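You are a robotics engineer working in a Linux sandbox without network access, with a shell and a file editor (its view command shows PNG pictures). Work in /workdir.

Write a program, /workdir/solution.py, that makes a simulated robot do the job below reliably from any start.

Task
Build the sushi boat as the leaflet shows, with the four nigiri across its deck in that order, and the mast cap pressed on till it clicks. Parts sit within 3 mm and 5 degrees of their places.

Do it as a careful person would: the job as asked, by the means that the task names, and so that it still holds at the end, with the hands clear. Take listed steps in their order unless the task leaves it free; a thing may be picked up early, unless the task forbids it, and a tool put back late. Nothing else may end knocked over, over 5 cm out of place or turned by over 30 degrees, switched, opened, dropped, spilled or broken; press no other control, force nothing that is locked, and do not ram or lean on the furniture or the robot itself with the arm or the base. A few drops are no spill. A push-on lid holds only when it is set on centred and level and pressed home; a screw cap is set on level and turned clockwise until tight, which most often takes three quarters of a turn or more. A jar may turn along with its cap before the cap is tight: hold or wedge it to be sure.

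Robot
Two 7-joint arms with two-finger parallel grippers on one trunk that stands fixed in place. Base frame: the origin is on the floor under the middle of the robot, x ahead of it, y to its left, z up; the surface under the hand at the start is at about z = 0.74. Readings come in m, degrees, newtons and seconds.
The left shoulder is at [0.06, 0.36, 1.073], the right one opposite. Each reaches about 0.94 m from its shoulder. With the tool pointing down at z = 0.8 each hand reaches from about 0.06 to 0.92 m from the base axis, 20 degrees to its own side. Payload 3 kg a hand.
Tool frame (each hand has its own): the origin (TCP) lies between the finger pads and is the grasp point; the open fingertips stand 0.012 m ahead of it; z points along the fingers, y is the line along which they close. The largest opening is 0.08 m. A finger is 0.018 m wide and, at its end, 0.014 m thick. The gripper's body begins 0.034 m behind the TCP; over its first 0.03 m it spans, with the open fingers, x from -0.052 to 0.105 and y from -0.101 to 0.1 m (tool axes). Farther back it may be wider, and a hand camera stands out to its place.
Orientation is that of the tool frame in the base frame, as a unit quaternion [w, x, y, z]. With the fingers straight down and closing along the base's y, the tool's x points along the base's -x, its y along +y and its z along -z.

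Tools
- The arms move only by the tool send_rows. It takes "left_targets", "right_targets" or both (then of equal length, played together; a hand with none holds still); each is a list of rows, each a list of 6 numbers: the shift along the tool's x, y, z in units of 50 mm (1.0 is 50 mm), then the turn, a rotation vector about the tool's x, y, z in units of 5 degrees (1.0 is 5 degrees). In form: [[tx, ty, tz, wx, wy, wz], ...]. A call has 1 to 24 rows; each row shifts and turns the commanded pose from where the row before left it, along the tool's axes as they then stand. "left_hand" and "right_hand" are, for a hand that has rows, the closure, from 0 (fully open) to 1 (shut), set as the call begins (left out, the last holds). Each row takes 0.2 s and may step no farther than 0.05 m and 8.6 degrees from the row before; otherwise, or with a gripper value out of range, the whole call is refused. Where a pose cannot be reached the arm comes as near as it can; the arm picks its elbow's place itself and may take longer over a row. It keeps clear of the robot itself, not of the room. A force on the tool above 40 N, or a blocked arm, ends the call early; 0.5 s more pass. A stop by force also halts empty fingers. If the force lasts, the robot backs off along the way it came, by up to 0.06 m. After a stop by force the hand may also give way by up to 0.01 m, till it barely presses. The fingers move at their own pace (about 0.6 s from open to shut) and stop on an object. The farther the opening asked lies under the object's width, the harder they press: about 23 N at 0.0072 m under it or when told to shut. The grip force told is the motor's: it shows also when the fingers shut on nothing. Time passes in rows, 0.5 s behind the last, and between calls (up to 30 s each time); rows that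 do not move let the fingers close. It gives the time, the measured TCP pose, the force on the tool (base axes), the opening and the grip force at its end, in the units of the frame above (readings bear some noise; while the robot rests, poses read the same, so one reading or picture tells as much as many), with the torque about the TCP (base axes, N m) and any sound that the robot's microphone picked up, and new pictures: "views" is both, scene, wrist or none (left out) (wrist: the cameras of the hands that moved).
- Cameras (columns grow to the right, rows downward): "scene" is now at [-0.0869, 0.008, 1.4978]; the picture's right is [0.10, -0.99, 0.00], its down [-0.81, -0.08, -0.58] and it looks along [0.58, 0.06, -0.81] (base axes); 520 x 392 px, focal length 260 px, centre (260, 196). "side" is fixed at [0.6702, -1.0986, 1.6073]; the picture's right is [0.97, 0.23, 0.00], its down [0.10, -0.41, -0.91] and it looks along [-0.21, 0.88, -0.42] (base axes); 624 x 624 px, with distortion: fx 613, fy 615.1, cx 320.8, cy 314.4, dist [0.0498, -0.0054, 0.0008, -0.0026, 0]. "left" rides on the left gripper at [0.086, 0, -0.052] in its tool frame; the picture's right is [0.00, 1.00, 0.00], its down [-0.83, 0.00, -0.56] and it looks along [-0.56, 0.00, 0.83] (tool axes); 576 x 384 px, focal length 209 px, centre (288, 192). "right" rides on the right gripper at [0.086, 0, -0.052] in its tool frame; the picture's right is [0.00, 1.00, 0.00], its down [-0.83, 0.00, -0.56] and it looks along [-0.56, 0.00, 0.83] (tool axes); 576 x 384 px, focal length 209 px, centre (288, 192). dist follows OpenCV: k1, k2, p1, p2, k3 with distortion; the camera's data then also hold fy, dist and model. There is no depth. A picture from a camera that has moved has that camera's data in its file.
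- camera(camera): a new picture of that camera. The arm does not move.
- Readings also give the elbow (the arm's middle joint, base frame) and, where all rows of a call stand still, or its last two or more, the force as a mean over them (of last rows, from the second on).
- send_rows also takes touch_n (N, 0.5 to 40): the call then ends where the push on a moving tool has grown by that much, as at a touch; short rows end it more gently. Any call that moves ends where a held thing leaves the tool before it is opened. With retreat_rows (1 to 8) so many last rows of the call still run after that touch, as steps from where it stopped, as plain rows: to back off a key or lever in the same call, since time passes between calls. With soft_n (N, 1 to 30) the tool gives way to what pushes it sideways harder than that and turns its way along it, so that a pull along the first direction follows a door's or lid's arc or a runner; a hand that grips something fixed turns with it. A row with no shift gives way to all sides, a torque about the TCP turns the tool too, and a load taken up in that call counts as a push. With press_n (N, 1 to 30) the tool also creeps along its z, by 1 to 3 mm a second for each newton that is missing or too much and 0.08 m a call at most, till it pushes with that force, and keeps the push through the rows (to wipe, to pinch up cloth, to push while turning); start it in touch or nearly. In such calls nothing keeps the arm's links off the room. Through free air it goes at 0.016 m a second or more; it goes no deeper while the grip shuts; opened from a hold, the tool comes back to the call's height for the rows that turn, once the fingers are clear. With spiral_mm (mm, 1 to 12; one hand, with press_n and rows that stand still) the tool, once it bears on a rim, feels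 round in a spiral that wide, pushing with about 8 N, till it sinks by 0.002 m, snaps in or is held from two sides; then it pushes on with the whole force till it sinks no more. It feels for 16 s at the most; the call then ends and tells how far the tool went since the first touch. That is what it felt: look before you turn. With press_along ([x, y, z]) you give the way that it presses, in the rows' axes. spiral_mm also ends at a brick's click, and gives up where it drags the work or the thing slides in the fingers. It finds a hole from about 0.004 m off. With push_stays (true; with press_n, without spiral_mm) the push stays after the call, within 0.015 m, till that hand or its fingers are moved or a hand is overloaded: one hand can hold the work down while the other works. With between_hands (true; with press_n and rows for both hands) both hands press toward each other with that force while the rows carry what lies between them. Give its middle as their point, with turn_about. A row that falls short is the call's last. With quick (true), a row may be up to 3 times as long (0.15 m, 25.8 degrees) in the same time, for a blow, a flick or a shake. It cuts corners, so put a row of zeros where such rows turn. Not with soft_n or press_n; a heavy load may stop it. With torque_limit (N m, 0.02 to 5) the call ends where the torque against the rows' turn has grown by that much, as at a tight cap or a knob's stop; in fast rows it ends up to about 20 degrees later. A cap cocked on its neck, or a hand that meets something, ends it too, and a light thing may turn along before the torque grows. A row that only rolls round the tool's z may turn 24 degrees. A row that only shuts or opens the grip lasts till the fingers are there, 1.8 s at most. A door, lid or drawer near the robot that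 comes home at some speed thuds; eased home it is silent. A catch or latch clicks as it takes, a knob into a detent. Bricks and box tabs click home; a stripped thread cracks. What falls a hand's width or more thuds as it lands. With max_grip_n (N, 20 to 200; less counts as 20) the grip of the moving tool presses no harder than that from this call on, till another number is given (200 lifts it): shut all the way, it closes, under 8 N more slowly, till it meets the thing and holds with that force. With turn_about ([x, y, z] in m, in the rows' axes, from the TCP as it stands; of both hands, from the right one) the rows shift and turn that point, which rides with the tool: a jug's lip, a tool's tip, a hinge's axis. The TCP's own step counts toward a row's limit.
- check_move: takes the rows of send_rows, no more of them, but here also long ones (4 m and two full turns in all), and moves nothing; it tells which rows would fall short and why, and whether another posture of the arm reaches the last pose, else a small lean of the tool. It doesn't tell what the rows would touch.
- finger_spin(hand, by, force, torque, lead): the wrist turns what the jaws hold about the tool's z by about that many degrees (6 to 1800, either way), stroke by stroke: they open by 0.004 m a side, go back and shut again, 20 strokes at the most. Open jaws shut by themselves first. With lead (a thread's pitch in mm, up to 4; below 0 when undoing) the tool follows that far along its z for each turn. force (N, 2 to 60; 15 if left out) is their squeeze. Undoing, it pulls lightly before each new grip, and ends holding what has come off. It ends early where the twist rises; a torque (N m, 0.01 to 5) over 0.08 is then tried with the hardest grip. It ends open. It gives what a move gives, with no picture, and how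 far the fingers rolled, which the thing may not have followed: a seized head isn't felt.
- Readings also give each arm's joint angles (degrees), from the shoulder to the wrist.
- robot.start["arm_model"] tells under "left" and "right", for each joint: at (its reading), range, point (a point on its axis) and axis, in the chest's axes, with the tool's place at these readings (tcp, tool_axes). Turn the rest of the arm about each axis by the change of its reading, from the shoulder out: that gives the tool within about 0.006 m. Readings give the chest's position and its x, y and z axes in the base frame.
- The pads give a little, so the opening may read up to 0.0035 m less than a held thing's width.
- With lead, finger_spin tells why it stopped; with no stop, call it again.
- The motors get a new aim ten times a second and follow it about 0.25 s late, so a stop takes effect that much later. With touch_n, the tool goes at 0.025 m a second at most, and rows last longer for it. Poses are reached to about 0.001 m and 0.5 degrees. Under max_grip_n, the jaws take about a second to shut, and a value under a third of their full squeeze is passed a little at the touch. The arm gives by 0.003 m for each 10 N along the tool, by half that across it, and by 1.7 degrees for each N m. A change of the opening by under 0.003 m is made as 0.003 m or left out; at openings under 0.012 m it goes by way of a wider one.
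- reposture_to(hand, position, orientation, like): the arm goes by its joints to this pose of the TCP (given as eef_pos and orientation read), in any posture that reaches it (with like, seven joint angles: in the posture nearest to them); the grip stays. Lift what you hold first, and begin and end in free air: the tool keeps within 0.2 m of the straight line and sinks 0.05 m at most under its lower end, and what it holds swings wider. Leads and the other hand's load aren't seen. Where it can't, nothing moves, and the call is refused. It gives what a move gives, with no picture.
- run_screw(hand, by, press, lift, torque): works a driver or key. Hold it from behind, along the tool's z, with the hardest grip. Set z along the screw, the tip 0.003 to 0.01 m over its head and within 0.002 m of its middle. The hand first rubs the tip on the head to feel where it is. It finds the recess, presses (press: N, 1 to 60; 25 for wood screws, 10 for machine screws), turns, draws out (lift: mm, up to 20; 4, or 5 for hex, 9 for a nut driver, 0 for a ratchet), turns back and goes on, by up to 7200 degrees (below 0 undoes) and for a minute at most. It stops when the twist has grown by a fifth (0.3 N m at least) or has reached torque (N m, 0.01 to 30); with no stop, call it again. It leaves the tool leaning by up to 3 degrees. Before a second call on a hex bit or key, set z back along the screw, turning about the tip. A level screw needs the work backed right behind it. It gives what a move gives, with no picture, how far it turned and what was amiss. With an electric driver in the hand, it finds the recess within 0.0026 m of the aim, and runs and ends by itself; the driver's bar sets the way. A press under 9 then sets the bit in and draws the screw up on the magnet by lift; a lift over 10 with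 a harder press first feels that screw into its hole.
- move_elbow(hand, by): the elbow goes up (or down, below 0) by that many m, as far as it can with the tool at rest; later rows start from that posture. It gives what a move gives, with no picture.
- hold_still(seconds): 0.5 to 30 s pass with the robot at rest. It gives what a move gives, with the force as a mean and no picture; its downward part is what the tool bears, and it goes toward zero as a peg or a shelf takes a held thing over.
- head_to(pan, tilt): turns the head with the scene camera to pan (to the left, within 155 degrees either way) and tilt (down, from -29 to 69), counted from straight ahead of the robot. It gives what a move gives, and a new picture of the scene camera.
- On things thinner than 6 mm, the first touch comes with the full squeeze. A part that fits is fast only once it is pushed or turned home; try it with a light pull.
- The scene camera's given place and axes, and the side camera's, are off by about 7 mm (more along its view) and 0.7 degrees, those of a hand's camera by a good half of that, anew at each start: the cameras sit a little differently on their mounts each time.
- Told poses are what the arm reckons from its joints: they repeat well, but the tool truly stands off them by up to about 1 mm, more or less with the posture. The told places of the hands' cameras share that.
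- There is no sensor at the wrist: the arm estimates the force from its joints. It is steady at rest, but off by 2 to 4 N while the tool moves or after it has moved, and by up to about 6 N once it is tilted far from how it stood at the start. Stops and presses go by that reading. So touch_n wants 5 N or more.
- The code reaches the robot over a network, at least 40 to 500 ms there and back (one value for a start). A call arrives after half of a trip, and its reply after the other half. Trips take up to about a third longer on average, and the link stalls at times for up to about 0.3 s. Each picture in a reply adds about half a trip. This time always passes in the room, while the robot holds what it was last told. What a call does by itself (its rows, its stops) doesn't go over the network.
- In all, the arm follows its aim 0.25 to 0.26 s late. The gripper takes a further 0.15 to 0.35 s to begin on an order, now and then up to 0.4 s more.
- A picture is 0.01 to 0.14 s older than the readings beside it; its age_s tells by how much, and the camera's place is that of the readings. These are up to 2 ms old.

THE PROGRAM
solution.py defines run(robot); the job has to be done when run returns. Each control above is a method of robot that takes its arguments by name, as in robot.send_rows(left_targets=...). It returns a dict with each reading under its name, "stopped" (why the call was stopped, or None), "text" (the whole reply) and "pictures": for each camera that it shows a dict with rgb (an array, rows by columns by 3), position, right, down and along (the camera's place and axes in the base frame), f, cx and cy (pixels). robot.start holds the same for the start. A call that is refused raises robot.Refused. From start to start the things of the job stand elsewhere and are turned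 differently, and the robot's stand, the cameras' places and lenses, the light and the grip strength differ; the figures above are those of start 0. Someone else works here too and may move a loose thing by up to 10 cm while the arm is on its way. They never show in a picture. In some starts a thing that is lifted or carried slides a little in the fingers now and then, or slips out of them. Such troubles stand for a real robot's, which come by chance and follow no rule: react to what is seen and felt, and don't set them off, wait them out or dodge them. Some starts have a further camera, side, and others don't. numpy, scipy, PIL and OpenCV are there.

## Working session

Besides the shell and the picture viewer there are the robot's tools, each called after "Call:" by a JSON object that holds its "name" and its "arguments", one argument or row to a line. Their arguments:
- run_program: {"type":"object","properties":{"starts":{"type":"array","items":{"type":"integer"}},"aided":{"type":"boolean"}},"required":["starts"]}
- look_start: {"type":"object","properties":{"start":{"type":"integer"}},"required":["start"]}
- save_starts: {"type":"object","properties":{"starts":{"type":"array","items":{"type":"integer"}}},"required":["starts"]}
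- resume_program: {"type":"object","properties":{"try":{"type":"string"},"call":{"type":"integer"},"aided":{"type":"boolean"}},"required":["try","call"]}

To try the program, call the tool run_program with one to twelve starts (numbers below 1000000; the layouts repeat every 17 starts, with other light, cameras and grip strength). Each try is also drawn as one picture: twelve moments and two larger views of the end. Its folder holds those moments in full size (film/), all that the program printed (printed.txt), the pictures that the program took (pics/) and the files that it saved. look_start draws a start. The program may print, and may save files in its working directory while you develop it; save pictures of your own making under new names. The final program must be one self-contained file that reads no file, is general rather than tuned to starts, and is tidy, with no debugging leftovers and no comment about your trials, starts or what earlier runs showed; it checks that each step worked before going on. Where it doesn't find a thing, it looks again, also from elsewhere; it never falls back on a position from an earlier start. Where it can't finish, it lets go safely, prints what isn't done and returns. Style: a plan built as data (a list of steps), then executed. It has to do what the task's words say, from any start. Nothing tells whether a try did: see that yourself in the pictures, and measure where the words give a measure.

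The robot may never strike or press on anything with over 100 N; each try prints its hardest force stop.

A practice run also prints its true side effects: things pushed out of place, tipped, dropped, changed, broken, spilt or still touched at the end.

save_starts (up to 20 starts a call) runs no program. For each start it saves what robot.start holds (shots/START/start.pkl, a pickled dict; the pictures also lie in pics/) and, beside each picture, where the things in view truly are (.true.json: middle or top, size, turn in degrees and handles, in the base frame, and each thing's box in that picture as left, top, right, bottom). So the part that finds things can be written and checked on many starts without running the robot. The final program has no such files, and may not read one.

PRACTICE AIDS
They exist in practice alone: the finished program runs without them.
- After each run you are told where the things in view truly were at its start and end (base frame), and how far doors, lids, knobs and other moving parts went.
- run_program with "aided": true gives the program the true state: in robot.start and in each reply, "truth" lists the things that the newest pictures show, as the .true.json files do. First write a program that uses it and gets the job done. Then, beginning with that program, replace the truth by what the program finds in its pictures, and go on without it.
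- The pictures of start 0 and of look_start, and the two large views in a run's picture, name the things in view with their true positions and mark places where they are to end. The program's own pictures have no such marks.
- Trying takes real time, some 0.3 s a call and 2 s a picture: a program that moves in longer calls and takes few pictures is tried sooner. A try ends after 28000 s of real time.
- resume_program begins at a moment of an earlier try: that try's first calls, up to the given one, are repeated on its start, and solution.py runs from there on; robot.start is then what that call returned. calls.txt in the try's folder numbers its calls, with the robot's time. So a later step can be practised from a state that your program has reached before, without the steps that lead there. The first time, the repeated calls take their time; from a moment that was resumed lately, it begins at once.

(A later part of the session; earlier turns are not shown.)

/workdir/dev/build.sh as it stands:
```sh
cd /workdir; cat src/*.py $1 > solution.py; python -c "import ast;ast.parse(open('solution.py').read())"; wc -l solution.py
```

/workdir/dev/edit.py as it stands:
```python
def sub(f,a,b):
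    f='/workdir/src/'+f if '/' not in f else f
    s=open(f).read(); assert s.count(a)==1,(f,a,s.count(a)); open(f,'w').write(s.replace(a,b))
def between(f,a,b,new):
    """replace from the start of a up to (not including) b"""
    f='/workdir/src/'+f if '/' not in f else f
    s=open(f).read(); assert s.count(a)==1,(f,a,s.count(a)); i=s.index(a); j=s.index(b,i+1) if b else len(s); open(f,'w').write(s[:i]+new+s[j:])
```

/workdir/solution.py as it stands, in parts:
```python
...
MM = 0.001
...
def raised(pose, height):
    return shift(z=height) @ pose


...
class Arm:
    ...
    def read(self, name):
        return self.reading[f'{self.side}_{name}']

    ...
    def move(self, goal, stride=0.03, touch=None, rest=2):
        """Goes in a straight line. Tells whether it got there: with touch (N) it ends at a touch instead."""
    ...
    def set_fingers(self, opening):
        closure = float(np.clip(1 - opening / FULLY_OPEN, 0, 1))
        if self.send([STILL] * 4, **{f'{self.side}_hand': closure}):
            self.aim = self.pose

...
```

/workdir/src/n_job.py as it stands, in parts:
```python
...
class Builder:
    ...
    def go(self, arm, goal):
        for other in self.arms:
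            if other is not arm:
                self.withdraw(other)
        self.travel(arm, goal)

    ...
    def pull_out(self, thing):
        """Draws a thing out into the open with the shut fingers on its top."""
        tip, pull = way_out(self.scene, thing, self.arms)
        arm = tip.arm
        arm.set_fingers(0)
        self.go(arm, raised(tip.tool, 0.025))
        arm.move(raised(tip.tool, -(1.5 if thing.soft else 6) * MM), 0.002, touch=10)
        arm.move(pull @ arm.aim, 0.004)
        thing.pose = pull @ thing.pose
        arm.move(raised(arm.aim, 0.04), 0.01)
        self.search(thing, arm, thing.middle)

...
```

```bash
cd /workdir && cat src/j_arm.py src/m_plan.py
```

```text
# ---------------------------------------------------------------- moving an arm

ROW_UNITS = np.repeat([0.05, 5 * DEG], 3)
STILL = [0.0] * 6
FULLY_OPEN = 0.08


def rows_along(poses):
    return [(to_vector(inverse(a) @ b) / ROW_UNITS).tolist() for a, b in zip(poses, poses[1:])]


def camera_pose(picture):
    return from_axes(picture['position'], [picture['right'], picture['down'], picture['along']])


class Arm:
    def __init__(self, robot, side):
        self.robot, self.side, self.reading = robot, side, robot.start
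        start = robot.start
        self.chain = Chain(start['arm_model'][side], from_axes(start['chest position'], start['chest axes']))
        picture = start['pictures'][side]
        self.camera = Camera(Lens(picture), inverse(self.pose) @ camera_pose(picture))
        self.outward = 1 if side == 'left' else -1
        self.home = shift(0.38, 0.5 * self.outward, 1.08) @ POINT_DOWN
        self.aim, self.sounds, self.stalls = self.pose, '', 0
        self.load = self.taken = self.leave = None  # what it holds, how it took that and how it is to leave it

    def read(self, name):
        return self.reading[f'{self.side}_{name}']

    @property
    def pose(self):
        pose = shift(*self.read('eef_pos'))
        pose[:3, :3] = Rotation.from_quat(np.roll(self.read('orientation'), -1)).as_matrix()
        return pose

    @property
    def joints(self):
        return np.array(self.read('joint angles')) * DEG

    @property
    def opening(self):
        return self.read('finger_gap')

    @property
    def at_home(self):
        return apart(self.aim, self.home)[0] < 0.02

    def feels(self, force=0.6):
        """Whether the fingers press on something with this force (N); a doubtful reading is taken again."""
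        readings = [self.read('finger_force')]
        while len(readings) < 4 and abs(np.mean(readings) - force) < 0.7:
            self.send([STILL])
            readings.append(self.read('finger_force'))
        return self.opening > 3 * MM and np.mean(readings) > force

    def take_picture(self):
        if self.side not in self.reading.get('pictures', {}):
            self.send([STILL], views='wrist')
        picture = self.reading['pictures'][self.side]
        tool = camera_pose(picture) @ inverse(self.camera.nominal)
        tool[:3, 3] = self.pose[:3, 3]
        return View(self.camera, picture['rgb'], tool, self.opening)

    def send(self, rows, **options):
        """Plays the rows and tells why they were stopped, if they were."""
        for first in range(0, len(rows), 24):
            self.reading = self.robot.send_rows(**{f'{self.side}_targets': rows[first:first + 24]}, **options)
            self.sounds += str(self.reading.get('heard') or '')
            if self.reading['stopped']:
                break
        return self.reading['stopped']

    def move(self, goal, stride=0.03, touch=None, rest=2):
        """Goes in a straight line. Tells whether it got there: with touch (N) it ends at a touch instead."""
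        rows = rows_along(line(self.aim, goal, stride, 6)) + [STILL] * rest
        stopped = self.send(rows, **({'touch_n': touch} if touch else {}))
        if stopped and 'as much as was asked' in stopped:
            fine = line(self.aim, goal, 0.2 * MM, 6)
            self.aim = min(fine, key=lambda pose: np.linalg.norm((pose - self.pose)[:3, 3]))
            return False
        self.aim = self.pose if stopped else goal
        if stopped:
            raise Setback(stopped)
        return True

    def settle(self, goal):
        """Goes to a pose in free air. The arm ignores tiny steps, so each try comes in from a little way off."""
        aside = raised(goal, 3 * MM) @ turn('z', 1.2)
        for _ in range(3):
            stopped = self.send(rows_along(line(self.aim, aside, 0.03, 6)) + [STILL, *rows_along([aside, goal]), STILL])
            self.aim = self.pose
            distance, angle = apart(self.pose, goal)
            if stopped or distance > 6 * MM or angle > 3:
                raise Setback(stopped or 'the arm fell short')
            if distance < 0.6 * MM and angle < 0.2:
                break

    def set_fingers(self, opening):
        closure = float(np.clip(1 - opening / FULLY_OPEN, 0, 1))
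        if self.send([STILL] * 4, **{f'{self.side}_hand': closure}):
            self.aim = self.pose

    def squeeze_gently(self, width, opening):
        """The jaws bite hard on a thing that is much wider than asked, so each try asks just a little less."""
        for depth in np.arange(1, 3.8, 0.3):
            self.set_fingers(width - depth * MM)
            if self.feels(1.7):
                return
            self.set_fingers(opening)

    def press(self, force, rows=10):
        """Pushes along the fingers with this force (N)."""
        start = self.aim
        self.send([STILL] * rows, press_n=force)
        sunk = (inverse(start) @ self.pose)[2, 3] + 0.55 * MM * abs(self.read('contact_force')[2])
        self.aim = start @ shift(z=sunk)

    def clearance(self, pose, obstacles, opening=None, margin=3):
        hand = hand_shape(round((self.opening if opening is None else opening) / MM), margin)
        return hand.clearance(pose, obstacles)

    def links_clear(self, joints, obstacles):
        """Whether the forearm and the wrist keep off the table and the obstacles in all these postures."""
        tools, points, _ = self.chain.forward(joints)
        elbow, wrist, knuckle = points[:, 3], points[:, 4], tools[:, :3, 3] - 0.21 * tools[:, :3, 2]
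        for centres, radius in ((wrist, 0.105), (np.vstack([(elbow + wrist) / 2, (elbow + 3 * wrist) / 4, knuckle]), 0.08)):
            bottom = centres[:, 2].min() - radius
            if bottom < TABLE or (cKDTree(centres).query(obstacles[obstacles[:, 2] > bottom][::3])[0] < radius).any():
                return False
        return True

    def strains(self, tools, obstacles):
        """The strain of having the tool at each of these poses; inf where it can't be there."""
        postures, strains = self.chain.postures(tools)
        free = [self.links_clear(posture, obstacles) and self.clearance(tool, obstacles) > 0.02
                for tool, posture in zip(tools, postures)]
        return np.where(free, strains, np.inf)

    def body(self):
        """Points on the hand and on what it holds."""
        clouds = [hand_shape(round(self.opening / MM), 0).skin.points]
        clouds += [apply(self.load.pose, self.load.shape.skin.points)] if self.load else []
        return apply(self.pose, np.vstack(clouds))

    def passes(self, poses, obstacles, margin):
        """Whether the hand and its load keep the margin from the obstacles at all these poses."""
        return all(self.clearance(pose, obstacles) > margin and
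                   (not self.load or self.load.shape.clearance(pose @ self.load.pose, obstacles) > margin)
                   for pose in poses)

    def legs(self, start, end, depth=3):
        """Postures to pass on the way between two, so that the tool stays near the straight line."""
        path = np.linspace(start, end, 13)
        tools = self.chain.forward(path)[0]
        straight = np.linspace(tools[0, :3, 3], tools[-1, :3, 3], 13)
        stray = tools[:, :3, 3] - straight
        if depth and (stray[:, 2].min() < -0.015 or np.abs(stray).max() > 0.08):
            middle, reached = self.chain.solve((shift(*-stray[6]) @ tools[6])[None], path[6:7], relax=0, rounds=15)
            if reached[0]:
                return self.legs(start, middle[0], depth - 1) + self.legs(middle[0], end, depth - 1)
        return [end]

    def can_step(self, goal, obstacles):
        """Whether the goal is close by, with a straight way to it that is free."""
        distance, angle = apart(self.aim, goal)
        if distance > 0.13 or angle > 25:
            return False
        posture, reached = self.chain.solve(goal[None], [self.joints], relax=0, rounds=15)
        return (reached[0] and self.links_clear(posture, obstacles)
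                and self.passes(line(self.aim, goal, 0.008, 4)[1:], obstacles, 0.005))

    def can_reach(self, goal, obstacles):
        return self.can_step(goal, obstacles) or any(self.routes(goal, obstacles))

    def routes(self, goal, obstacles):
        """Free ways to the goal, the lowest first: each is a pose to rise to and the postures to swing through."""
        posture, strain = self.chain.postures([goal])
        lowest = min(self.aim[2, 3], goal[2, 3])
        if not (np.isfinite(strain[0]) and self.links_clear(posture, obstacles)):
            return
        for level in np.arange(lowest, max(lowest, 1.15) + 0.01, 0.025):
            risen, over = (raised(pose, max(0, level - pose[2, 3])) for pose in (self.aim, goal))
            if not self.passes([risen, over], obstacles, 0.015):
                continue
            ends, reached = self.chain.solve(np.array([risen, over]), [self.joints, posture[0]], relax=0, rounds=15)
            if not reached[1] or np.greater(apart(self.chain.forward(ends[0])[0][0], risen), (0.02, 6)).any():
                continue
            postures = self.legs(*ends)
            path = np.vstack([np.linspace(a, b, 2 + int(np.abs(b - a).max() / (2.5 * DEG)))
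                              for a, b in zip([ends[0]] + postures, postures)])
            upright = line(self.aim, risen, 0.01, 6)[1:] + line(goal, over, 0.01, 6)
            if (self.passes(self.chain.forward(path)[0], obstacles, 0.015) and self.links_clear(path, obstacles)
                    and self.passes(upright, obstacles, 0)):
                yield risen, postures

    def swing(self, posture, splits=2):
        """Goes to a posture by the joints; a swing that is refused is tried in halves."""
        pose = self.chain.forward(posture)[0][0]
        orientation = np.roll(Rotation.from_matrix(pose[:3, :3]).as_quat(), 1)
        try:
            self.reading = self.robot.reposture_to(hand=self.side, position=pose[:3, 3].tolist(),
                                                   orientation=orientation.tolist(), like=(posture / DEG).tolist())
        except self.robot.Refused:
            if not splits:
                self.chain.shunned.append(posture)
                raise
            self.swing((self.joints + posture) / 2, splits - 1)
            return self.swing(posture, splits - 1)
        self.aim = self.pose if self.reading['stopped'] else pose
        if self.reading['stopped']:
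            raise Setback(self.reading['stopped'])

    def travel(self, goal, obstacles):
        """Rises as far as it must, swings over to the goal and comes down to it."""
        if self.can_step(goal, obstacles):
            return self.move(goal)
        for _ in range(3):
            risen, postures = next(self.routes(goal, obstacles), (None, None))
            if postures is None:
                break
            if risen[2, 3] > self.aim[2, 3] + MM:
                self.move(risen, rest=0)
            try:
                for posture in postures:
                    self.swing(posture)
            except self.robot.Refused:
                self.move(raised(self.aim, np.clip(1.15 - self.aim[2, 3], 0, 0.04)))
                continue
            return self.move(goal)
        raise Setback('found no free way')


# ---------------------------------------------------------------- choosing grips
# A room is the gap beside each finger and the margin round the hand (mm), and the cost of working that tightly.

ROOMS_TO_TAKE = ((9, 8, 0), (6, 4, 1), (3, 2, 3))
ROOMS_TO_LEAVE = ((4, 5, 0), (3, 2, 1.5))
ROOMS_TO_KEEP = (*ROOMS_TO_TAKE, (2.5, 0.5, 5))
CAMERA_PLACE, LINE_OF_SIGHT = np.array([(0.086, 0, -0.052), (-0.56, 0, 0.83)])  # in the frame of the tool
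RISES = np.array([0, 8, 16, 26, 40, 60, 80]) * MM
FINGERTIP = grips((0, 0, 12), 0, (0, 20, 40))
MEETING_PLACES = ((0.52, 0, 0.96), (0.52, 0, 1.1))
cost_of = attrgetter('cost')


@dataclass
class Hold:
    """A way for an arm to have its fingers round a thing that is at this pose."""
    grip: Grip
    pose: np.ndarray
    opening: float
    cost: float
    arm: Arm = None
    parking: bool = False
    onward: 'Hold' = None  # by which the other arm takes the thing over

    @property
    def tool(self):
        return self.pose @ self.grip.pose


def clear_holds(thing, pose, choices, obstacles, rooms):
    """The holds to which the hand can come straight down without touching anything else."""
    obstacles = obstacles[np.linalg.norm(obstacles - pose[:3, 3], axis=1) < 0.32]
    tree = cKDTree(obstacles)
    for grip in choices:
        spun = pose @ thing.spins
        rolls, downs = np.abs(spun[:, 2, :3] @ grip.pose[:3, 1]), -spun[:, 2, :3] @ grip.pose[:3, 2]
        camera_down = spun[:, 2, :3] @ grip.pose[:3, :3] @ LINE_OF_SIGHT < -0.25
        for k in np.flatnonzero((rolls < min(rolls.min() + 0.04, 0.7)) & (downs > -0.35) & camera_down):
            for gap, margin, cost in rooms:
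                hold = Hold(grip, spun[k], min(grip.width + 2 * gap * MM, FULLY_OPEN),
                            grip.cost + cost + 5 * (1 - max(downs[k], 0.5)))
                hand = hand_shape(round(hold.opening / MM), margin)
                if all(hand.clearance(raised(hold.tool, rise), obstacles, MM) > 0 for rise in RISES):
                    sight = np.linspace(apply(raised(hold.tool, 0.04), CAMERA_PLACE), hold.tool[:3, 3], 20)[:-3]
                    yield replace(hold, cost=hold.cost + 3 * (tree.query(sight)[0].min() < 5 * MM))
                    break


def holds(thing, pose, choices, arms, obstacles, rooms):
    """The clear holds that the arms can reach, the cheapest first."""
    clear, result = list(clear_holds(thing, pose, choices, obstacles, rooms)), []
    for arm in arms if clear else []:
        tools = np.array([hold.tool for hold in clear])
        postures, strain = arm.chain.postures(tools)
        higher = postures
        for rise in (0.04, 0.08):
            higher, reached = arm.chain.solve(shift(z=rise) @ tools, higher, rounds=20)
            strain += np.where(reached & (higher[:, 3] < 162 * DEG), arm.chain.strain(higher) / 2, np.inf)
        strain = strain / 3 + 20 * np.maximum(0, -arm.outward * tools[:, 1, 3] - 0.15)
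        strain += [1.5 * thing.misses[arm, hold.grip] ** 2 for hold in clear]
        result += [replace(hold, arm=arm, cost=hold.cost + extra) for hold, posture, extra in zip(clear, postures, strain)
                   if np.isfinite(extra) and arm.links_clear(posture, obstacles)]
    return sorted(result, key=cost_of)


def best_pair(takes, leaves):
    """The cheapest way to take a thing and leave it with one arm and one grip: its cost and the two holds."""
    pairs = [(take.cost + leave.cost, take, leave) for take in takes for leave in leaves
             if take.arm is leave.arm and take.grip is leave.grip]
    return min(pairs, key=itemgetter(0), default=(np.inf, None, None))


def best_grips(found):
    return list(dict.fromkeys(hold.grip for hold in found))[:24]


def tipped(thing, pose):
    """The pose, and those from which the thing still falls back into it, each with its cost."""
    for angle in (0, -12, 12, -22, 22) if thing.soft else (0,):
        leaning = pose @ turn('y', angle)
        yield raised(leaning, TABLE - thing.shape.lowest(leaning)), abs(angle) / 4


def detour(scene, thing, rest, takes, leaves):
    """The cheapest way to park a thing, lying like rest, where it can be taken as one of the leaves needs it."""
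    obstacles, options = scene.obstacles(thing), []
    first, second = ({hold.arm for hold in found} for found in (takes, leaves))
    for spot in scene.free_spots(thing, takes[0].tool[:3, 3]) if takes else []:
        for pose in scene.parking_poses(thing, rest, spot):
            again = holds(thing, pose, best_grips(leaves), second, obstacles, ROOMS_TO_TAKE)
            onward = best_pair(again, leaves)[0] if leaves else 0
            for leaning, extra in tipped(thing, pose) if np.isfinite(onward) else []:
                cost, take, leave = best_pair(takes, holds(thing, leaning, best_grips(takes), first, obstacles, ROOMS_TO_LEAVE))
                if take:
                    options.append((cost + extra + onward + 4, take, replace(leave, parking=True)))
        if any(cost < takes[0].cost + 14 for cost, _, _ in options):
            break
    return min(options, key=itemgetter(0), default=(np.inf, None, None))


def hands_clear(first, second):
    """Whether two hands can each come to their hold and leave it while the other is at its own."""
    hand, other = (hand_shape(round(hold.opening / MM), 0) for hold in (first, second))
    ways = (shift(z=one) @ inverse(first.tool) @ second.tool @ shift(z=-two)
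            for one, two in ((0, 0), (0, 0.03), (0, 0.06), (0.03, 0), (0.06, 0)))
    return not any(hand.contains(apply(way, other.skin.points), 10 * MM).any() for way in ways)


def meetings(first, second):
    """Poses in which to hold a thing out so that the hands of these two holds come from their own sides."""
    between = (first.tool + second.tool)[:3, 3] / 2
    across = Rotation.align_vectors([(0, first.arm.outward, 0)], [(second.tool - first.tool)[:3, 2]])[0]
    facing = from_vector(np.r_[0, 0, 0, across.as_rotvec()]) @ shift(*-between)
    return np.array([shift(*place) @ turn('y', angle) @ facing for place in MEETING_PLACES for angle in range(0, 360, 30)])


def relay(scene, thing, takes, arms):
    """The cheapest way to take a thing and pass it to the other hand, which grips it from its top."""
    obstacles, options = scene.obstacles(thing), []
    from_top = [grip for grip in thing.grips if grip.final and grip.pose[2, 2] < -0.99]
    pairs = sorted(itertools.product(takes[:12], from_top), key=lambda pair: pair[0].cost + pair[1].cost)
    for (take, grip), spin in itertools.product(pairs, thing.spins[::thing.folds // 8 + 1]):
        giving = replace(take, pose=np.eye(4))
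        taking = Hold(grip, spin, grip.width + 0.018, grip.cost, next(arm for arm in arms if arm is not take.arm))
        if len(options) < 6 and hands_clear(giving, taking):
            poses = meetings(giving, taking)
            strains = sum(hold.arm.strains(poses @ hold.tool, obstacles) for hold in (giving, taking))
            strains += [10 * (pose[2, 3] - TABLE) if thing.shape.clearance(pose, obstacles) > 0.025 else np.inf
                        for pose in poses]
            if np.isfinite(strains.min()):
                options.append((take.cost + grip.cost + strains.min(), take,
                                replace(giving, pose=poses[strains.argmin()], onward=taking)))
    return min(options, key=itemgetter(0), default=(np.inf, None, None))


def choose(scene, thing, goal, arms, direct=True):
    """The holds by which to take a thing and to leave it: at its goal if that is easy, else parked on the way."""
    obstacles = scene.obstacles(thing)
    takes = holds(thing, thing.pose, thing.grips, arms, obstacles, ROOMS_TO_TAKE)
    leaves = holds(thing, goal, [grip for grip in thing.grips if grip.final], arms, obstacles, ROOMS_TO_LEAVE)
    options = [best_pair(takes, leaves if direct else [])]
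    if thing.rests and leaves and options[0][0] > leaves[0].cost + 7:
        options.append(detour(scene, thing, thing.rests[0], takes, leaves))
    if tilt_of(thing.pose) > 60 and not any(take for _, take, _ in options) and not thing.soft:
        options.append(relay(scene, thing, takes, arms))
    if thing.rests and not any(take for _, take, _ in options):
        options.append(detour(scene, thing, thing.rests[-1], takes, []))
    return min(options, key=itemgetter(0))


def way_out(scene, thing, arms):
    """For a thing that lies too near others to be gripped: a fingertip hold on its top, and a pull that frees it."""
    obstacles, points = scene.obstacles(thing), apply(thing.pose, thing.shape.skin.points)
    top = points[points[:, 2] > points[:, 2].max() - 2 * MM]
    room = np.minimum(cKDTree(obstacles[:, :2]).query(top[:, :2])[0], 0.03)
    point = top[np.argmax(room - 0.3 * np.linalg.norm(top - thing.middle, axis=1))]
    tips = holds(replace(thing, folds=12), shift(*point), FINGERTIP, arms, obstacles, ROOMS_TO_LEAVE)
    tightest = min(thing.shape.clearance(raised(thing.pose, 4 * MM), obstacles), 0)
    for distance, angle in itertools.product((0.03, 0.06, 0.09, 0.12, 0.15), np.arange(12) * 30 * DEG):
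        way = line(np.eye(4), shift(distance * np.cos(angle), distance * np.sin(angle)), 0.01, 6)[1:]
        tip = next((tip for tip in tips if all(tip.arm.clearance(pull @ tip.tool, obstacles, 0, 1) > 0 for pull in way)), None)
        if (tip and all(thing.shape.clearance(raised(pull @ thing.pose, 4 * MM), obstacles) > tightest for pull in way)
                and scene.on_ground(apply(way[-1], thing.middle[None]))[0]
                and holds(thing, way[-1] @ thing.pose, thing.grips, arms, obstacles, ROOMS_TO_TAKE[:2])):
            return tip, way[-1]
    raise Setback(f'found no way to grip the {thing.name}')
```

```bash
cd /workdir && cat src/e_parts.py src/h_find.py src/k_kit.py src/l_scene.py
```

```text
# ---------------------------------------------------------------- the models

HULL_TOP = 52
SOCKET, PEG, PIN_X, PIN_Y = 160, -148, 75, 61.6


def hull_shape():
    """The origin is the middle of the recess, level with the top; x points to the bow."""
    side = [(-180, 50), (-140, 64.2), (-90, 73.2), (0, 76.3), (90, 73.2), (150, 58.3), (210, 34.4), (260, 5.3)]
    flank = [(-105, 48), (-105, 70.5), *side[2:5], (105, 69.5), (105, 48)]
    slabs = [mirrored(side[:2] + flank[1:2]), mirrored(flank[5:6] + side[5:]), flank, [(x, -y) for x, y in flank]]
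    solids = [Solid(prism(slab, -12, 0), 'pine', drawn=False) for slab in slabs]
    solids += [Solid(prism(mirrored(side), -14, -12), 'pine', drawn=False),
               Solid(prism(mirrored(side), -HULL_TOP, -14), 'walnut', drawn=False),
               Solid(block(10, 10, 0, 8, PEG) + ring(8, 8, 10, PEG), 'pine'),
               Solid(block(16, 16, 0, 14, SOCKET), 'walnut'),
               Solid([(x, y, z) for x, z in ((216, 0), (247, 0), (272, 28), (258, 35)) for y in (-6, 6)], drawn=False)]
    solids += [Solid(lathe([(2.9, 0), (2.9, 8.8), (1.9, 10)], x, y), smooth=True)
               for x in (-PIN_X, PIN_X) for y in (-PIN_Y, PIN_Y)]
    lines = (loop(prism(mirrored(side), 0)) + loop(ring(105, 48, 0)) + loop(ring(105, 48, -12))
             + loop(ring(6.2, 6.2, 14, SOCKET)))
    return Shape(solids, lines, spacing=5)


def deck_shape():
    solids = [Solid(block(104.3, 47.2, 2, 12), 'green'), Solid(block(102.3, 45.2, 0, 2), 'green', drawn=False)]
    solids += [Solid(block(3.9, 35, 13, 28, x), 'walnut') for x in (-100.3, 100.3)]
    return Shape(solids, spacing=4)


def railing_shape():
    return Shape([Solid(block(87, 6, 17, 25), 'red'), Solid(block(83.8, 6, 0, 17), 'red')], spacing=4)


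def cabin_shape():
    return Shape([Solid(block(22, 22, 0, 38), 'pine'), Solid(block(8, 8, 38, 44) + ring(6, 6, 46), 'pine')],
                 loop(ring(10.4, 10.4, 0)))


def roof_shape():
    return Shape([Solid(block(27, 27, 0, 10) + ring(4, 4, 26), 'blue'),
                  Solid(lathe([(3.2, 26), (3.2, 28), (0.5, 33)]), 'brass', smooth=True)], loop(ring(8.4, 8.4, 0)))


def nigiri_shape(colour):
    """An arch of topping along y on a rounded block of rice."""
    top = [(29.8 * u, 25.5 - 6.5 * u * u) for u in np.linspace(-1, 1, 7)]
    under = [(29.8 * u, 19.4 - 5.9 * u * u) for u in np.linspace(-1, 1, 7)]
    solids = [Solid([(x, y, z) for x in (-13, 13) for y, z in top[k:k + 2] + under[k:k + 2]], colour, drawn=False)
              for k in range(6)]
    solids.append(Solid(ring(9, 20.2, 0) + block(11.7, 20.2, 3, 20) + block(9, 23, 3, 20), 'rice', smooth=True))
    if colour == 'omelette':
        solids.append(Solid(block(13.5, 5, 18, 26) + ring(11.3, 5, 2), 'walnut', drawn=False))
    lines = [edge for x in (-13, 13) for edge in loop([(x, y, z) for y, z in top + under[::-1]])]
    lines += [((-13, y, z), (13, y, z)) for y, z in (top[0], top[-1], under[0], under[-1])]
    return Shape(solids, lines)


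def mast_shape():
    return Shape([Solid(ring(4, 4, 0) + block(6, 6, 2.5, 75), 'walnut'), Solid(block(8.9, 8.9, 75, 80), 'walnut'),
                  Solid(block(4, 4, 80, 167) + ring(3, 3, 171), 'walnut'),
                  Solid(lathe([(3.05, 171), (3.05, 179.7), (1.75, 181)]), 'brass', smooth=True)])


def sail_shape():
    solids = [Solid(block(46, 7, z, z + 8.3), 'walnut') for z in (0, 77.7)]
    solids += [Solid(block(42, 6.8, 8.3, 21), 'blue'), Solid(block(42, 6.8, 21, 77.7), 'cloth')]
    solids += [Solid(block(8, 0.2, 54.5, 70.5, 27 * side, 6.8 * side), 'red', drawn=False) for side in (-1, 1)]
    return Shape(solids, loop(ring(4.4, 4.4, 86)))


def cap_shape():
    knob = [(7.5, 11), (9.2, 14), (9.4, 17), (8.2, 20), (5.1, 23.5), (0.5, 27)]
    return Shape([Solid(lathe([(8, 0), (8, 11)]), 'brass', smooth=True), Solid(lathe(knob), 'brass', smooth=True)],
                 spacing=2)


def stand_shape():
    return Shape([Solid(block(50.5, 62, 0, 26), 'oak'), Solid(block(4, 4, 26, 50, -8, 45), drawn=False)], spacing=5)


def slate_shape():
    return Shape([Solid(block(115, 45, 0, 12), 'slate')], spacing=5)


def leaflet_shape():
    """A board that leans back along y, with its prop behind it."""
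    face = [(-210, -96.5, 2), (210, -96.5, 2), (210, 96.5, 267), (-210, 96.5, 267)]
    back = [(x, y + 2, z - 2) for x, y, z in face]
    prop = back + [(x, 98.5, 0) for x in (-210, 210)]
    return Shape([Solid(face + back, 'paper', drawn=False), Solid(prop, drawn=False)], loop(face), spacing=10)


@lru_cache(maxsize=None)
def hand_shape(opening, margin, whole=True):
    """The gripper in its tool frame, grown by the margin except at the pads."""
    solids = [Solid(ring(19 + margin, 101 + margin, margin - 34) + ring(25 + margin, 103 + margin, -104)
                    + ring(32 + margin, 25, -90))]
    if whole:
        camera = [(94 + margin, margin - 50), (106 + margin, -68), (88, -84), (30, -102), (30, margin - 87)]
        solids += [Solid([(x, side * (12 + margin), z) for x, z in camera for side in (-1, 1)]),
                   Solid(block(11 + margin, 16 + margin, -80, margin - 44, x=-41)),
                   Solid(block(44 + margin, 67 + margin, -140, -104, y=23)),
                   Solid(block(44 + margin, 44 + margin, -190, -104))]
    sections = [[(9, 0, 13.2, 12.3 + margin / 2 * whole), (9, 0, 14.7, -7)], [(10, 6, 14.7, -7), (11, 6, 22.6, -19), (11, 3, 26, -34)]]
    for side, section in itertools.product((-1, 1), sections):
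        solids.append(Solid([(i * (half + margin / 2), side * (opening / 2 + y), z)
                             for half, inner, outer, z in section for i in (-1, 1)
                             for y in (inner, outer + margin / 2)]))
    return Shape(solids, spacing=6)


# ---------------------------------------------------------------- finding things

WORK_AREA = np.array([(0.22, -0.7), (0.86, 0.7)])
LEVELS = TABLE + np.array([0, 12, 26, HULL_TOP - 12, HULL_TOP]) * MM
merit_of = itemgetter(1)


class Search:
    """Tries poses of a thing, within a radius of a point, against the colours in some pictures."""

    def __init__(self, thing, views, scene, near=UP, radius=np.inf):
        self.thing, self.shape, self.views, self.scene = thing, thing.shape, views, scene
        self.near, self.radius = near, radius
        skin, probes = self.shape.skin, self.shape.probes
        self.points, self.normals = skin.points[probes], skin.normals[probes]
        materials, self.layers = np.unique(skin.colours[probes], return_inverse=True)
        self.maps = [view.evidence(materials, scene) for view in views]

    def scores(self, poses):
        """For each pose: the evidence for it, and the most that these pictures could give."""
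        total, most = np.zeros((2, len(poses)))
        points, normals = self.points.T.astype(np.float32), self.normals.T.astype(np.float32)
        for view, maps in zip(self.views, self.maps):
            local = view.frame(self.thing) @ poses
            middles = self.middles(local)
            near = view.lens.covers(middles + [0, 0, 2 * self.shape.radius], 0)
            local = local[near].astype(np.float32)
            x, y, z = (local[:, :3, :3] @ points + local[:, :3, 3:]).transpose(1, 0, 2)
            scale = np.float32(view.lens.focal) / np.maximum(z, 0.01)
            columns, rows = (np.clip(value * scale + np.float32(centre + 0.5), 0, int(size - 1)).astype(np.int32)
                             for value, centre, size in zip((x, y), view.lens.centre, view.lens.size))
            facing = -((local[:, None, :3, 3] @ local[:, :3, :3])[:, 0] @ normals + (points * normals).sum(axis=0))
            weights, values = np.maximum(facing, 0), maps[self.layers, rows, columns]
            share = 1 / np.linalg.norm(middles[near], axis=1) / len(self.layers)
            total[near] += share * (weights * (values + 0.2 * (values != 0))).sum(axis=1)
            most[near] += share * (weights * (values != 0)).sum(axis=1)
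        return total, most

    def middles(self, poses):
        return poses[:, :3, :3] @ self.shape.middle + poses[:, :3, 3]

    def possible(self, poses):
        """Those of the poses that are in the work area and not inside another thing."""
        middles = self.middles(poses)
        free = ((middles[:, :2] > WORK_AREA[0]) & (middles[:, :2] < WORK_AREA[1] + self.shape.radius / 2)).all(axis=1)
        free &= np.linalg.norm((middles - self.near)[:, :2], axis=1) < self.radius
        points = self.points[:15] @ poses[:, :3, :3].transpose(0, 2, 1) + poses[:, None, :3, 3]
        free &= points[:, :, 2].min(axis=1) > TABLE - 6 * MM
        for other in self.scene:
            back = inverse(other.pose)
            free &= ~other.shape.contains(apply(back, middles), 3 * MM)
            free[free] = other.shape.contains(apply(back, points[free]), -3 * MM).sum(axis=1) < 4
        return poses[free]

    def guesses(self, layer, lifts, lean, count):
        """Poses that put some point of one material on the line of sight through a pixel of its colour."""
        rays, chances = [], []
        for view, maps in zip(self.views, self.maps):
            labels = cv2.connectedComponents((cv2.blur(maps[layer], (3, 3)) > 0.3).astype(np.uint8))[1]
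            rows, columns = np.nonzero(labels)
            chances.append(np.minimum(1, (100 / np.bincount(labels.ravel())[labels[rows, columns]]) ** 0.5))
            sights = np.c_[(np.c_[columns, rows] - view.lens.centre) / view.lens.focal, np.ones(len(rows))]
            rays.append(np.c_[np.tile(view.pose[:3, 3], (len(rows), 1)), sights @ view.pose[:3, :3].T])
        rays, chances = np.vstack(rays), np.concatenate(chances)
        if not len(rays):
            return np.zeros((0, 4, 4))
        rays = RANDOM.choice(rays, 8 * count, p=chances / chances.sum())
        resting = [raised(rest, TABLE + lift * MM - self.shape.lowest(rest))
                   for rest in self.thing.rests or [np.eye(4)] for lift in lifts]
        poses = RANDOM.choice(resting, len(rays))
        spins = Rotation.from_rotvec(np.outer(RANDOM.uniform(0, 2 * np.pi, len(rays)), UP))
        leans = Rotation.from_rotvec(RANDOM.normal(size=(len(rays), 3)) * lean * DEG)
        poses[:, :3, :3] = (spins * leans).as_matrix() @ poses[:, :3, :3]
        points = RANDOM.choice(self.points[self.layers == layer], len(rays))
        points = (poses[:, :3, :3] @ points[..., None])[..., 0] + poses[:, :3, 3]
        reach = (points[:, 2] - rays[:, 2]) / np.minimum(rays[:, 5], -0.01)
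        poses[:, :3, 3] += rays[:, :3] + reach[:, None] * rays[:, 3:] - points
        return self.possible(poses)[:count]

    def varied(self, poses, steps):
        """The poses, each shifted and turned about the middle of the thing's colours by its step."""
        result = poses.copy()
        result[:, :3, :3] = Rotation.from_rotvec(steps[:, 3:]).as_matrix() @ poses[:, :3, :3]
        result[:, :3, 3] += steps[:, :3] + (poses - result)[:, :3, :3] @ self.points.mean(axis=0)
        return result

    def climb(self, poses, slack, rounds, brood=32):
        """Moves each pose, again and again, to the mean of the best among others near it."""
        spread = np.tile(slack * FIT_UNITS, (len(poses), 1))
        for _ in range(rounds):
            steps = RANDOM.normal(size=(len(poses), brood, 6)) * spread[:, None]
            scores = self.scores(self.varied(np.repeat(poses, brood, axis=0), steps.reshape(-1, 6)))[0]
            best = np.take_along_axis(steps, np.argsort(-scores.reshape(-1, brood, 1), axis=1)[:, :6], axis=1)
            poses = self.varied(poses, best.mean(axis=1))
            spread = 0.55 * spread + 0.42 * np.sqrt((best ** 2).mean(axis=1))
        return poses

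    def distinct(self, poses, count, distance, angle):
        """The best of the poses, without those that are near a better one."""
        poses, chosen = poses[np.argsort(-self.scores(poses)[0])], []
        while len(poses) and len(chosen) < count:
            chosen.append(poses[0])
            twins = (poses[0] @ self.thing.spins)[:, :3, :3].reshape(-1, 9)
            cosines = ((poses[:, :3, :3].reshape(-1, 9) @ twins.T).max(axis=1) - 1) / 2
            distances = np.linalg.norm(self.middles(poses) - self.middles(poses[:1]), axis=1)
            poses = poses[(distances > distance) | (cosines < np.cos(angle * DEG))]
        return np.reshape(chosen, (-1, 4, 4))

    def alternatives(self, pose):
        """Poses that are easily mistaken for this one: slid along the thing's length, or turned round."""
        offsets = np.linspace(-0.5, 0.5, 41) * self.shape.radius
        offset = offsets[self.scores(pose @ np.array([shift(x) for x in offsets]))[0].argmax()]
        poses = [pose @ shift(offset)] if abs(offset) > 8 * MM else []
        if self.thing.folds == 1:
            poses.append(pose @ turn('z', 180))
        if tilt_of(pose) > 60:
            poses += [self.varied(pose[None], np.array([[0, 0, 0, 0, 0, k * np.pi / 2]]))[0] for k in (1, 2, 3)]
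        return poses

    def swept(self, pose):
        """The pose turned about the colour at the thing's tip, with its foot on the table, to where its edges show."""
        tip = self.points.mean(axis=0)
        place = apply(pose, tip)
        tilt = np.arccos(np.clip((place[2] - TABLE - 6 * MM) / tip[2], -1, 1)) / DEG
        poses = np.array([shift(*place) @ turn('z', angle) @ turn('y', tilt) @ shift(*-tip) for angle in range(0, 360, 2)])
        return max(self.possible(poses), default=pose, key=lambda pose: sum(
            trace.match(3)[1].sum() for trace in traces(self.thing.at(pose), self.views, self.scene)))

    def candidates(self, lifts, effort, lean):
        radius = np.linalg.norm(np.ptp(self.points, axis=0)) / 2
        step = np.clip(radius / MM / 12, min(4, radius / MM / 4), None)
        slack = np.array([step, step, min(step, 3), 8, 8, 15] if self.thing.rests else [step, step, 0, 0, 0, 8])
        counts = 10 * effort * np.bincount(self.layers)
        poses = np.vstack([self.guesses(layer, lifts, lean, count) for layer, count in enumerate(counts)])
        poses = self.distinct(poses, 24 * effort, radius / 2, 30)
        for rounds, count, scale in ((5, 6 * effort, 1), (14, 4 * effort, 0.6)):
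            if len(poses):
                poses = self.distinct(self.possible(self.climb(poses, slack * scale, rounds)), count, radius / 4, 20)
        return [self.swept(pose) for pose in poses[:4]] if self.thing.name == 'mast' else list(poses)

    def judge(self, pose):
        """The pose fitted to the edges, and how well colours and edges bear it out (0 if they don't).

        Where the thing was last seen, its edges are enough: glare or shade may hide its colours.
        """
        trial = self.thing.at(pose)
        support = fit_resting(trial, self.views, self.scene)
        (total,), (most,) = self.scores(trial.pose[None])
        if self.thing.pose is not None and support > 0.5 and np.less(apart(trial.pose, self.thing.pose), (0.004, 5)).all():
            total = max(total, 0.2 * most)
        DBG.append((trial.name, trial.pose, total, most, support))
        shown = most > 0.06 * len(self.views) ** 0.5 and support > trial.sharpness
        shown = shown and total > most * (0.15 if support < 0.6 else -0.1) and len(self.possible(trial.pose[None]))
        return trial.pose, (total + 0.2 * most) * support ** 2 * shown


def levelled(thing):
    """The thing's pose set flat on the surface that it seems to rest on."""
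    ups = np.vstack([(rest @ thing.spins)[:, 2, :3] for rest in thing.rests or [np.eye(4)]]) @ thing.pose[:3, :3].T
    up = ups[ups[:, 2].argmax()]
    axis = np.cross(up, UP)
    pose = nudged(thing, np.r_[0, 0, 0, unit(axis) * np.arctan2(np.linalg.norm(axis), up[2]) / DEG])
    lifts = LEVELS - thing.shape.lowest(pose)
    return raised(pose, lifts[np.abs(lifts).argmin()])


def fit_resting(thing, views, scene):
    """Fits a thing to the edges in the pictures, as lying flat unless it clearly leans; gives the support."""
    flat, leaning = thing.at(levelled(thing)), thing.at(thing.pose)
    support, thing.pose = fit(flat, LEVEL, views, scene), flat.pose
    other = 0.92 * fit(leaning, FREE, views, scene) if thing.rests else 0
    distance, angle = apart(leaning.pose, levelled(leaning))
    clearly = other > support + (0 if angle > 6 or distance > 4 * MM else 0.15)
    if clearly and thing.shape.lowest(leaning.pose) > TABLE - 4 * MM:
        support, thing.pose = other, leaning.pose
    return support


def shows(thing, views, scene):
    """Whether the pictures show the thing at its pose: by its edges, or by some of them and by its colours."""
    trial = thing.at(thing.pose)
    adjust({trial: 3 * STEADY}, views, scene)
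    support = edge_support(trial, views, scene)
    (colour,), _ = Search(trial, views, scene).scores(trial.pose[None])
    return support > 0.5 or (support > 0.6 * thing.sharpness and colour > 0.025 * len(views))


def find(thing, views, scene, lifts, near, radius):
    """The pose at which both the colours and the edges show the thing, or None; lifts are heights (mm) to try."""
    search = Search(thing, views, scene, near, radius)
    for effort, lean in ((2, 0), (6, 0), (6, 30))[:3 if thing.rests else 2]:
        poses = search.candidates(lifts, effort, lean) + ([] if thing.pose is None else [thing.pose])
        best = max(map(search.judge, poses), key=merit_of, default=(None, 0))
        if merit_of(best):
            for _ in range(2):
                best = max([best, *map(search.judge, search.alternatives(best[0]))], key=merit_of)
            return best[0]
    return None


# ---------------------------------------------------------------- the kit

NIGIRI = ('tuna', 'omelette', 'prawn', 'mackerel')
RAILINGS = ('railing', 'other railing')
SAIL_ON_STAND = shift(-8 * MM, 45 * MM, 26 * MM)
MAST_IN_STAND = shift(30 * MM, -40 * MM, 4 * MM)
STAND_DEPTH = 24


@dataclass(eq=False)
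class Grip:
    """The tool's pose in the frame of a thing, and the thing's width between the fingers."""
    pose: np.ndarray
    width: float
    cost: float = 0
    final: bool = True  # good for building the thing in, not just for moving it


def grips(point, width, leans=(0,), roll=0, yaw=0, short=0, twist=0, cost=0, final=True):
    """Grips on a point (mm): from above but for a roll and a lean to either side, and stopping short by some mm."""
    above = shift(*np.multiply(point, MM)) @ turn('x', roll) @ turn('z', yaw)
    return [Grip(above @ turn('y', lean) @ POINT_DOWN @ turn('z', twist) @ shift(z=-short * MM), width * MM, cost, final)
            for lean in sorted({*leans, *np.negative(leans)})]


def railing_grips():
    places = ((0, 22, 0), (0, 28, 1), (-35, 24, 2), (35, 24, 2), (-72, 30, 2), (72, 30, 2))
    choices = [grip for x, z, cost in places for grip in grips((x, 0, z), 12, (0, 15, 30), cost=cost, final=abs(x) < 50)]
    for x, yaw in itertools.product((-70, -35, 35, 70), (0, 180)):
        choices += grips((x, 0, 12.5), 25, roll=90, yaw=yaw, short=7.5, cost=abs(x) / 35, final=False)
    return choices


def cabin_grips():
    return (grips((0, 0, 27), 44, (0, 15, 30)) + grips((0, 0, 25), 44, (38, 52, 60), short=7, cost=3)
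            + grips((0, 0, 21), 44, (75, 90, 128, 142, 160, 180), short=7, cost=3, final=False))


def roof_grips():
    return (grips((0, 0, 13.3), 54) + grips((0, 0, 15), 54, [15], cost=4)
            + grips((-14, 0, 13.3), 54, cost=2) + grips((14, 0, 13.3), 54, cost=2)
            + grips((0, 0, 5), 54, (130, 150, 180), cost=2, final=False))


def sail_grips():
    """Lying flat, the sail is too wide for the fingers except at the tips of its spars."""
    choices = grips((0, 0, 83), 14, (0, 15))
    for x, z, yaw in itertools.product((-52.8, -52, 52, 52.8), (4.15, 81.85), (0, 180)):
        choices += grips((x, 0, z), 8.3, roll=90, yaw=yaw, short=6.5, cost=abs(x) - 50, final=False)
    return choices


def nigiri_grips():
    ends = (0, 0, 16.3)
    choices = grips(ends, 60, (0, 10, 20), short=1) + grips(ends, 60, (0, 10, 20, 30), short=5, cost=1.5)
    choices += grips(ends, 60, (35, 45, 55), short=5, cost=2) + grips(ends, 60, (45, 55, 65, 75, 90), short=8, final=False)
    choices += grips(ends, 60, (125, 135, 145), short=8, cost=2, final=False)
    for y, short in itertools.product((0, -10, 10), (0, 6)):
        choices += grips((0, y, 21), 27, (0, 20, 40), yaw=90, short=short, cost=abs(y) / 4 + short / 6, final=False)
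    return choices


def cap_grips():
    middle = (0, 0, 14)
    choices = grips(middle, 18.4, (0, 90), short=5.5) + grips(middle, 18.4, (75, 105), short=6.5, cost=1)
    choices += grips(middle, 18.4, (45, 60), short=7.5, cost=2)
    for twist, z in itertools.product((-60, -30, 0, 30, 60, 90), (9, 14, 19)):
        choices += grips((0, 0, z), 27 if twist else 18.4, (60, 75, 90, 105, 120), short=7, twist=twist,
                         cost=1 + abs(twist) / 30 + abs(z - 14) / 5, final=False)
    return choices


def make_things():
    upright, on_side, on_face, upside_down = np.eye(4), turn('y', 90), turn('x', 90), turn('y', 180)
    things = [
        Thing('hull', hull_shape()),
        Thing('leaflet', leaflet_shape()),
        Thing('slate', slate_shape(), folds=2),
        Thing('stand', stand_shape()),
        Thing('deck', deck_shape(), folds=2, rests=[upright],
              grips=grips((100.3, 0, 26), 7.8, yaw=90) + grips((100.3, 0, 26), 7.8, yaw=-90)),
        *(Thing(name, railing_shape(), folds=2, rests=[upright], falls=[on_face], grips=railing_grips())
          for name in RAILINGS),
        Thing('cabin', cabin_shape(), folds=4, rests=[upright], falls=[upside_down, turn('y', 153.4), on_side],
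              grips=cabin_grips()),
        Thing('roof', roof_shape(), folds=4, rests=[upright], falls=[turn('y', 139)], grips=roof_grips()),
        *(Thing(name, nigiri_shape(name), folds=2, rests=[upright, on_side], falls=[upside_down], soft=True,
                grips=nigiri_grips()) for name in NIGIRI),
        Thing('mast', mast_shape(), folds=4, rests=[turn('y', 88)], hangs=True, sharpness=0.3,
              grips=grips((0, 0, 158), 8, (0, 15)) + grips((0, 0, 110), 8, (60, 75, 90), short=4.5, cost=7)),
        Thing('sail', sail_shape(), folds=2, falls=[upright, on_face], hangs=True, grips=sail_grips()),
        Thing('cap', cap_shape(), folds=72, rests=[turn('y', 85), upright], grips=cap_grips(), sharpness=0.17),
    ]
    return {thing.name: thing for thing in things}


# ---------------------------------------------------------------- what stands where

class Scene:
    def __init__(self):
        self.things = make_things()
        self.built = []
        self.ground = None

    def __getitem__(self, name):
        return self.things[name]

    def known(self, *without):
        return [thing for thing in self.things.values() if thing.pose is not None and thing not in without]

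    def obstacles(self, *without):
        clouds = [apply(thing.pose, thing.shape.skin.points) for thing in self.known(*without) if not thing.held]
        return np.vstack([np.zeros((0, 3)), *clouds])

    def relocate(self, thing, pose):
        """Gives a thing a new pose; what is built on the hull goes with the hull."""
        for part in self.built if thing is self['hull'] else []:
            part.pose = pose @ inverse(thing.pose) @ part.pose
        thing.pose = pose

    def as_built(self, thing):
        """A thing as it looks now, and the other things that are known."""
        if thing is not self['hull'] or not self.built:
            return thing, self.known(thing)
        solids = [Solid(apply(inverse(thing.pose) @ part.pose, solid.corners) / MM, solid.colour, solid.smooth, solid.drawn)
                  for part in [thing, *self.built] for solid in part.shape.solids]
        return replace(thing, shape=Shape(solids, thing.shape.lines, spacing=5)), self.known(thing, *self.built)

    def mark_ground(self):
        """The table is known to lie between the things that stand on it."""
        self.ground = ConvexHull(self.obstacles()[:, :2]).equations

    def on_ground(self, points):
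        return (points[:, :2] @ self.ground[:, :2].T + self.ground[:, 2]).max(axis=1) < -0.01

    def free_spots(self, thing, near):
        """Open places on the table, the best first."""
        grid = np.mgrid[0.3:0.72:0.015, -0.5:0.5:0.015].reshape(2, -1).T
        grid = grid[self.on_ground(grid)]
        room = cKDTree(self.obstacles(thing)[:, :2]).query(grid)[0]
        merit = np.minimum(room, 0.12) - 0.1 * np.linalg.norm(grid - near[:2], axis=1)
        spots = []
        for spot in grid[np.argsort(-merit)]:
            if all(np.linalg.norm(spot - other) > 0.09 for other in spots):
                spots.append(spot)
        return spots[:5]

    def parking_poses(self, thing, rest, spot):
        """Poses, all lying like rest, in which a thing can be left at a spot."""
        obstacles = self.obstacles(thing)
        for yaw in range(0, 360 if tilt_of(rest) else 180, 45):
            pose = shift(*spot) @ turn('z', yaw) @ rest
            pose = raised(pose, TABLE - thing.shape.lowest(pose))
            crowded_in = thing.shape.contains(apply(inverse(pose), obstacles), 0.015).any()
            if not crowded_in and self.on_ground(apply(pose, thing.shape.corners)).all():
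                yield pose
```

```bash
cd /workdir && python - <<'EOF'
exec(open('dev/edit.py').read())
sub('n_job.py', """        arm = tip.arm
        arm.set_fingers(0)
        self.go(arm, raised(tip.tool, 0.025))
        arm.move(raised(tip.tool, -(1.5 if thing.soft else 6) * MM), 0.002, touch=10)
        arm.move(pull @ arm.aim, 0.004)
""", """        arm, pressing = tip.arm, raised(tip.tool, -(1.5 if thing.soft else 4) * MM)
        arm.set_fingers(0)
        self.go(arm, raised(tip.tool, 0.025))
        arm.move(pressing, 0.003)
        arm.move(pull @ pressing, 0.004)
""")
EOF
bash dev/build.sh dev/log.py; cp solution.py keep/dev_037.py; cat dev/sum.sh; cat dev/log.py | head -80
```

```text
2227 solution.py
# sum.sh RUN: the noteworthy lines of each log
for d in /workdir/runs/$1_start*; do echo "== $d $(grep -c 'IN PLACE' $d/log.txt) placed, pecks $(grep -o 'pecks [0-9]*' $d/log.txt | cut -d' ' -f2 | tr '\n' ' ')"; egrep "SLID|REJECTED|NOT |shows False|REFUSED|lowered False|TRUTH|thud" $d/log.txt | sed -E 's/ yaw[^ ]* tilt[^ ]*//g' | cut -c1-${2:-130} | head -${3:-14}; done


# ---- development logging (not part of the final program)
import pickle, time, traceback
DBG = []
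LOG = []
REC = []
SEEN = {}
NOW = {'truth': None, 't': 0}
def note(*a):
    LOG.append('%6.1f ' % NOW['t'] + ' '.join(str(x) for x in a))
def vec(v):
    return '[' + ' '.join('%.1f' % x for x in v) + ']'
TN = {'hull': 'boat hull', 'deck': 'bamboo deck', 'cabin': 'boat cabin', 'roof': 'cabin roof', 'railing': 'boat railing', 'other railing': 'boat railing',
      'mast': 'boat mast', 'sail': 'boat sail', 'cap': 'mast cap', 'slate': 'sushi slate', **{n: n + ' nigiri' for n in NIGIRI}}
def vs_truth(thing, pose):
    m = apply(pose, thing.shape.middle)
    c = [t for t in NOW['truth'] or [] if t['name'] == TN.get(thing.name)]
    if not c:
        return ''
    t = min(c, key=lambda t: np.linalg.norm(m - t['centre']))
    d = (m - t['centre']) / MM
    if thing.name == 'hull':
        d[2] = (pose[2, 3] - 0.792) / MM
    per = 360 / min(thing.folds, 4)
    return 'err' + vec(d) + ' yaw%.1f tilt%.0f/%s' % ((np.arctan2(pose[1, 0], pose[0, 0]) / DEG - t['yaw'] + per / 2) % per - per / 2, tilt_of(pose), t.get('tilt'))
class Spy:
    def __init__(self, robot):
        self.r = robot; self.start = robot.start; self.Refused = robot.Refused; self.n = 0
    def __getattr__(self, name):
        def call(**k):
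            self.n += 1
            try:
                rep = getattr(self.r, name)(**k)
            except self.Refused as e:
                note('REFUSED', name, str(e)[:150]); raise
            NOW['t'] = rep.get('time_s', NOW['t']); NOW['call'] = self.n
            if k.get('views'):
                NOW['truth'] = rep.get('truth')
                busy = [TN.get(a.load.name) for a in NOW['b'].arms if a.load] + [NOW.get('last')]
                NOW['last'] = busy[0]
                for t in NOW['truth'] or []:
                    was = SEEN.get(t['name'])
                    if was and t['name'] not in busy and t['name'] != 'boat railing' and np.linalg.norm(np.subtract(was, t['centre'])) > 0.0025:
                        note('TRUTH', t['name'], 'moved', vec(np.subtract(t['centre'], was) / MM))
                    SEEN[t['name']] = t['centre']
            if rep.get('stopped') and 'as much as was asked' not in rep['stopped'] or rep.get('heard'):
                side = 'left' if 'left_targets' in k or k.get('hand') == 'left' else 'right'
                note('  stop:', str(rep.get('stopped'))[:60], 'heard', rep.get('heard'), 'F', vec(rep[side + '_contact_force']))
            return rep
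        return call
def wrap(cls, name, before=None, after=None):
    f = getattr(cls, name)
    def g(*a, **k):
        if before: before(*a, **k)
        r = f(*a, **k)
        if after: after(r, *a, **k)
        return r
    setattr(cls, name, g)
VIEWS = []
def _pic(v, arm, *a):
    v.k = len(VIEWS); VIEWS.append(dict(side=arm.side, jpg=cv2.imencode('.png', v.rgb)[1], tool=v.tool, told=camera_pose(arm.reading['pictures'][arm.side]), read=arm.pose, opening=arm.opening, truth=NOW['truth'], t=NOW['t'], call=NOW.get('call')))
wrap(Arm, 'take_picture', after=_pic)
_track = track
def track(thing, slack, views, scene):
    p = thing.pose; s0 = edge_support(thing, views, scene); s = _track(thing, slack, views, scene); NOW['fit'] = (p, thing.pose, s, s0); return s
def state(b):
    return {n: (t.pose, t.held) for n, t in b.scene.things.items()}
def _refit0(b, thing, slack, views):
    REC.append(dict(kind='refit', name=thing.name, slack=slack, views=[v.k for v in views], state=state(b)))
def delta(thing, p, q):
    return vec(np.r_[(apply(q @ inverse(p), thing.at(p).pivot) - thing.at(p).pivot) / MM, to_vector(q @ inverse(p))[3:] / DEG])
def _refit(r, b, thing, slack, views):
    p, q, s, s0 = NOW['fit']; REC[-1]['result'] = (q, s)
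    note(' #%d' % (len(REC) - 1), thing.name, 'held' * thing.held, '%.2f>%.2f' % (s0, s), '' if r else 'REJECTED', delta(thing, p, q), vs_truth(thing, views[-1].tool @ p if thing.held else q))
wrap(Builder, 'refit', _refit0, _refit)
def _load0(b, arm, view):
    NOW['prior'] = arm.load.pose
    REC.append(dict(kind='load', name=arm.load.name, views=[view.k], state=state(b), ref=NOW['ref']))
def _load(r, b, arm, view):
```

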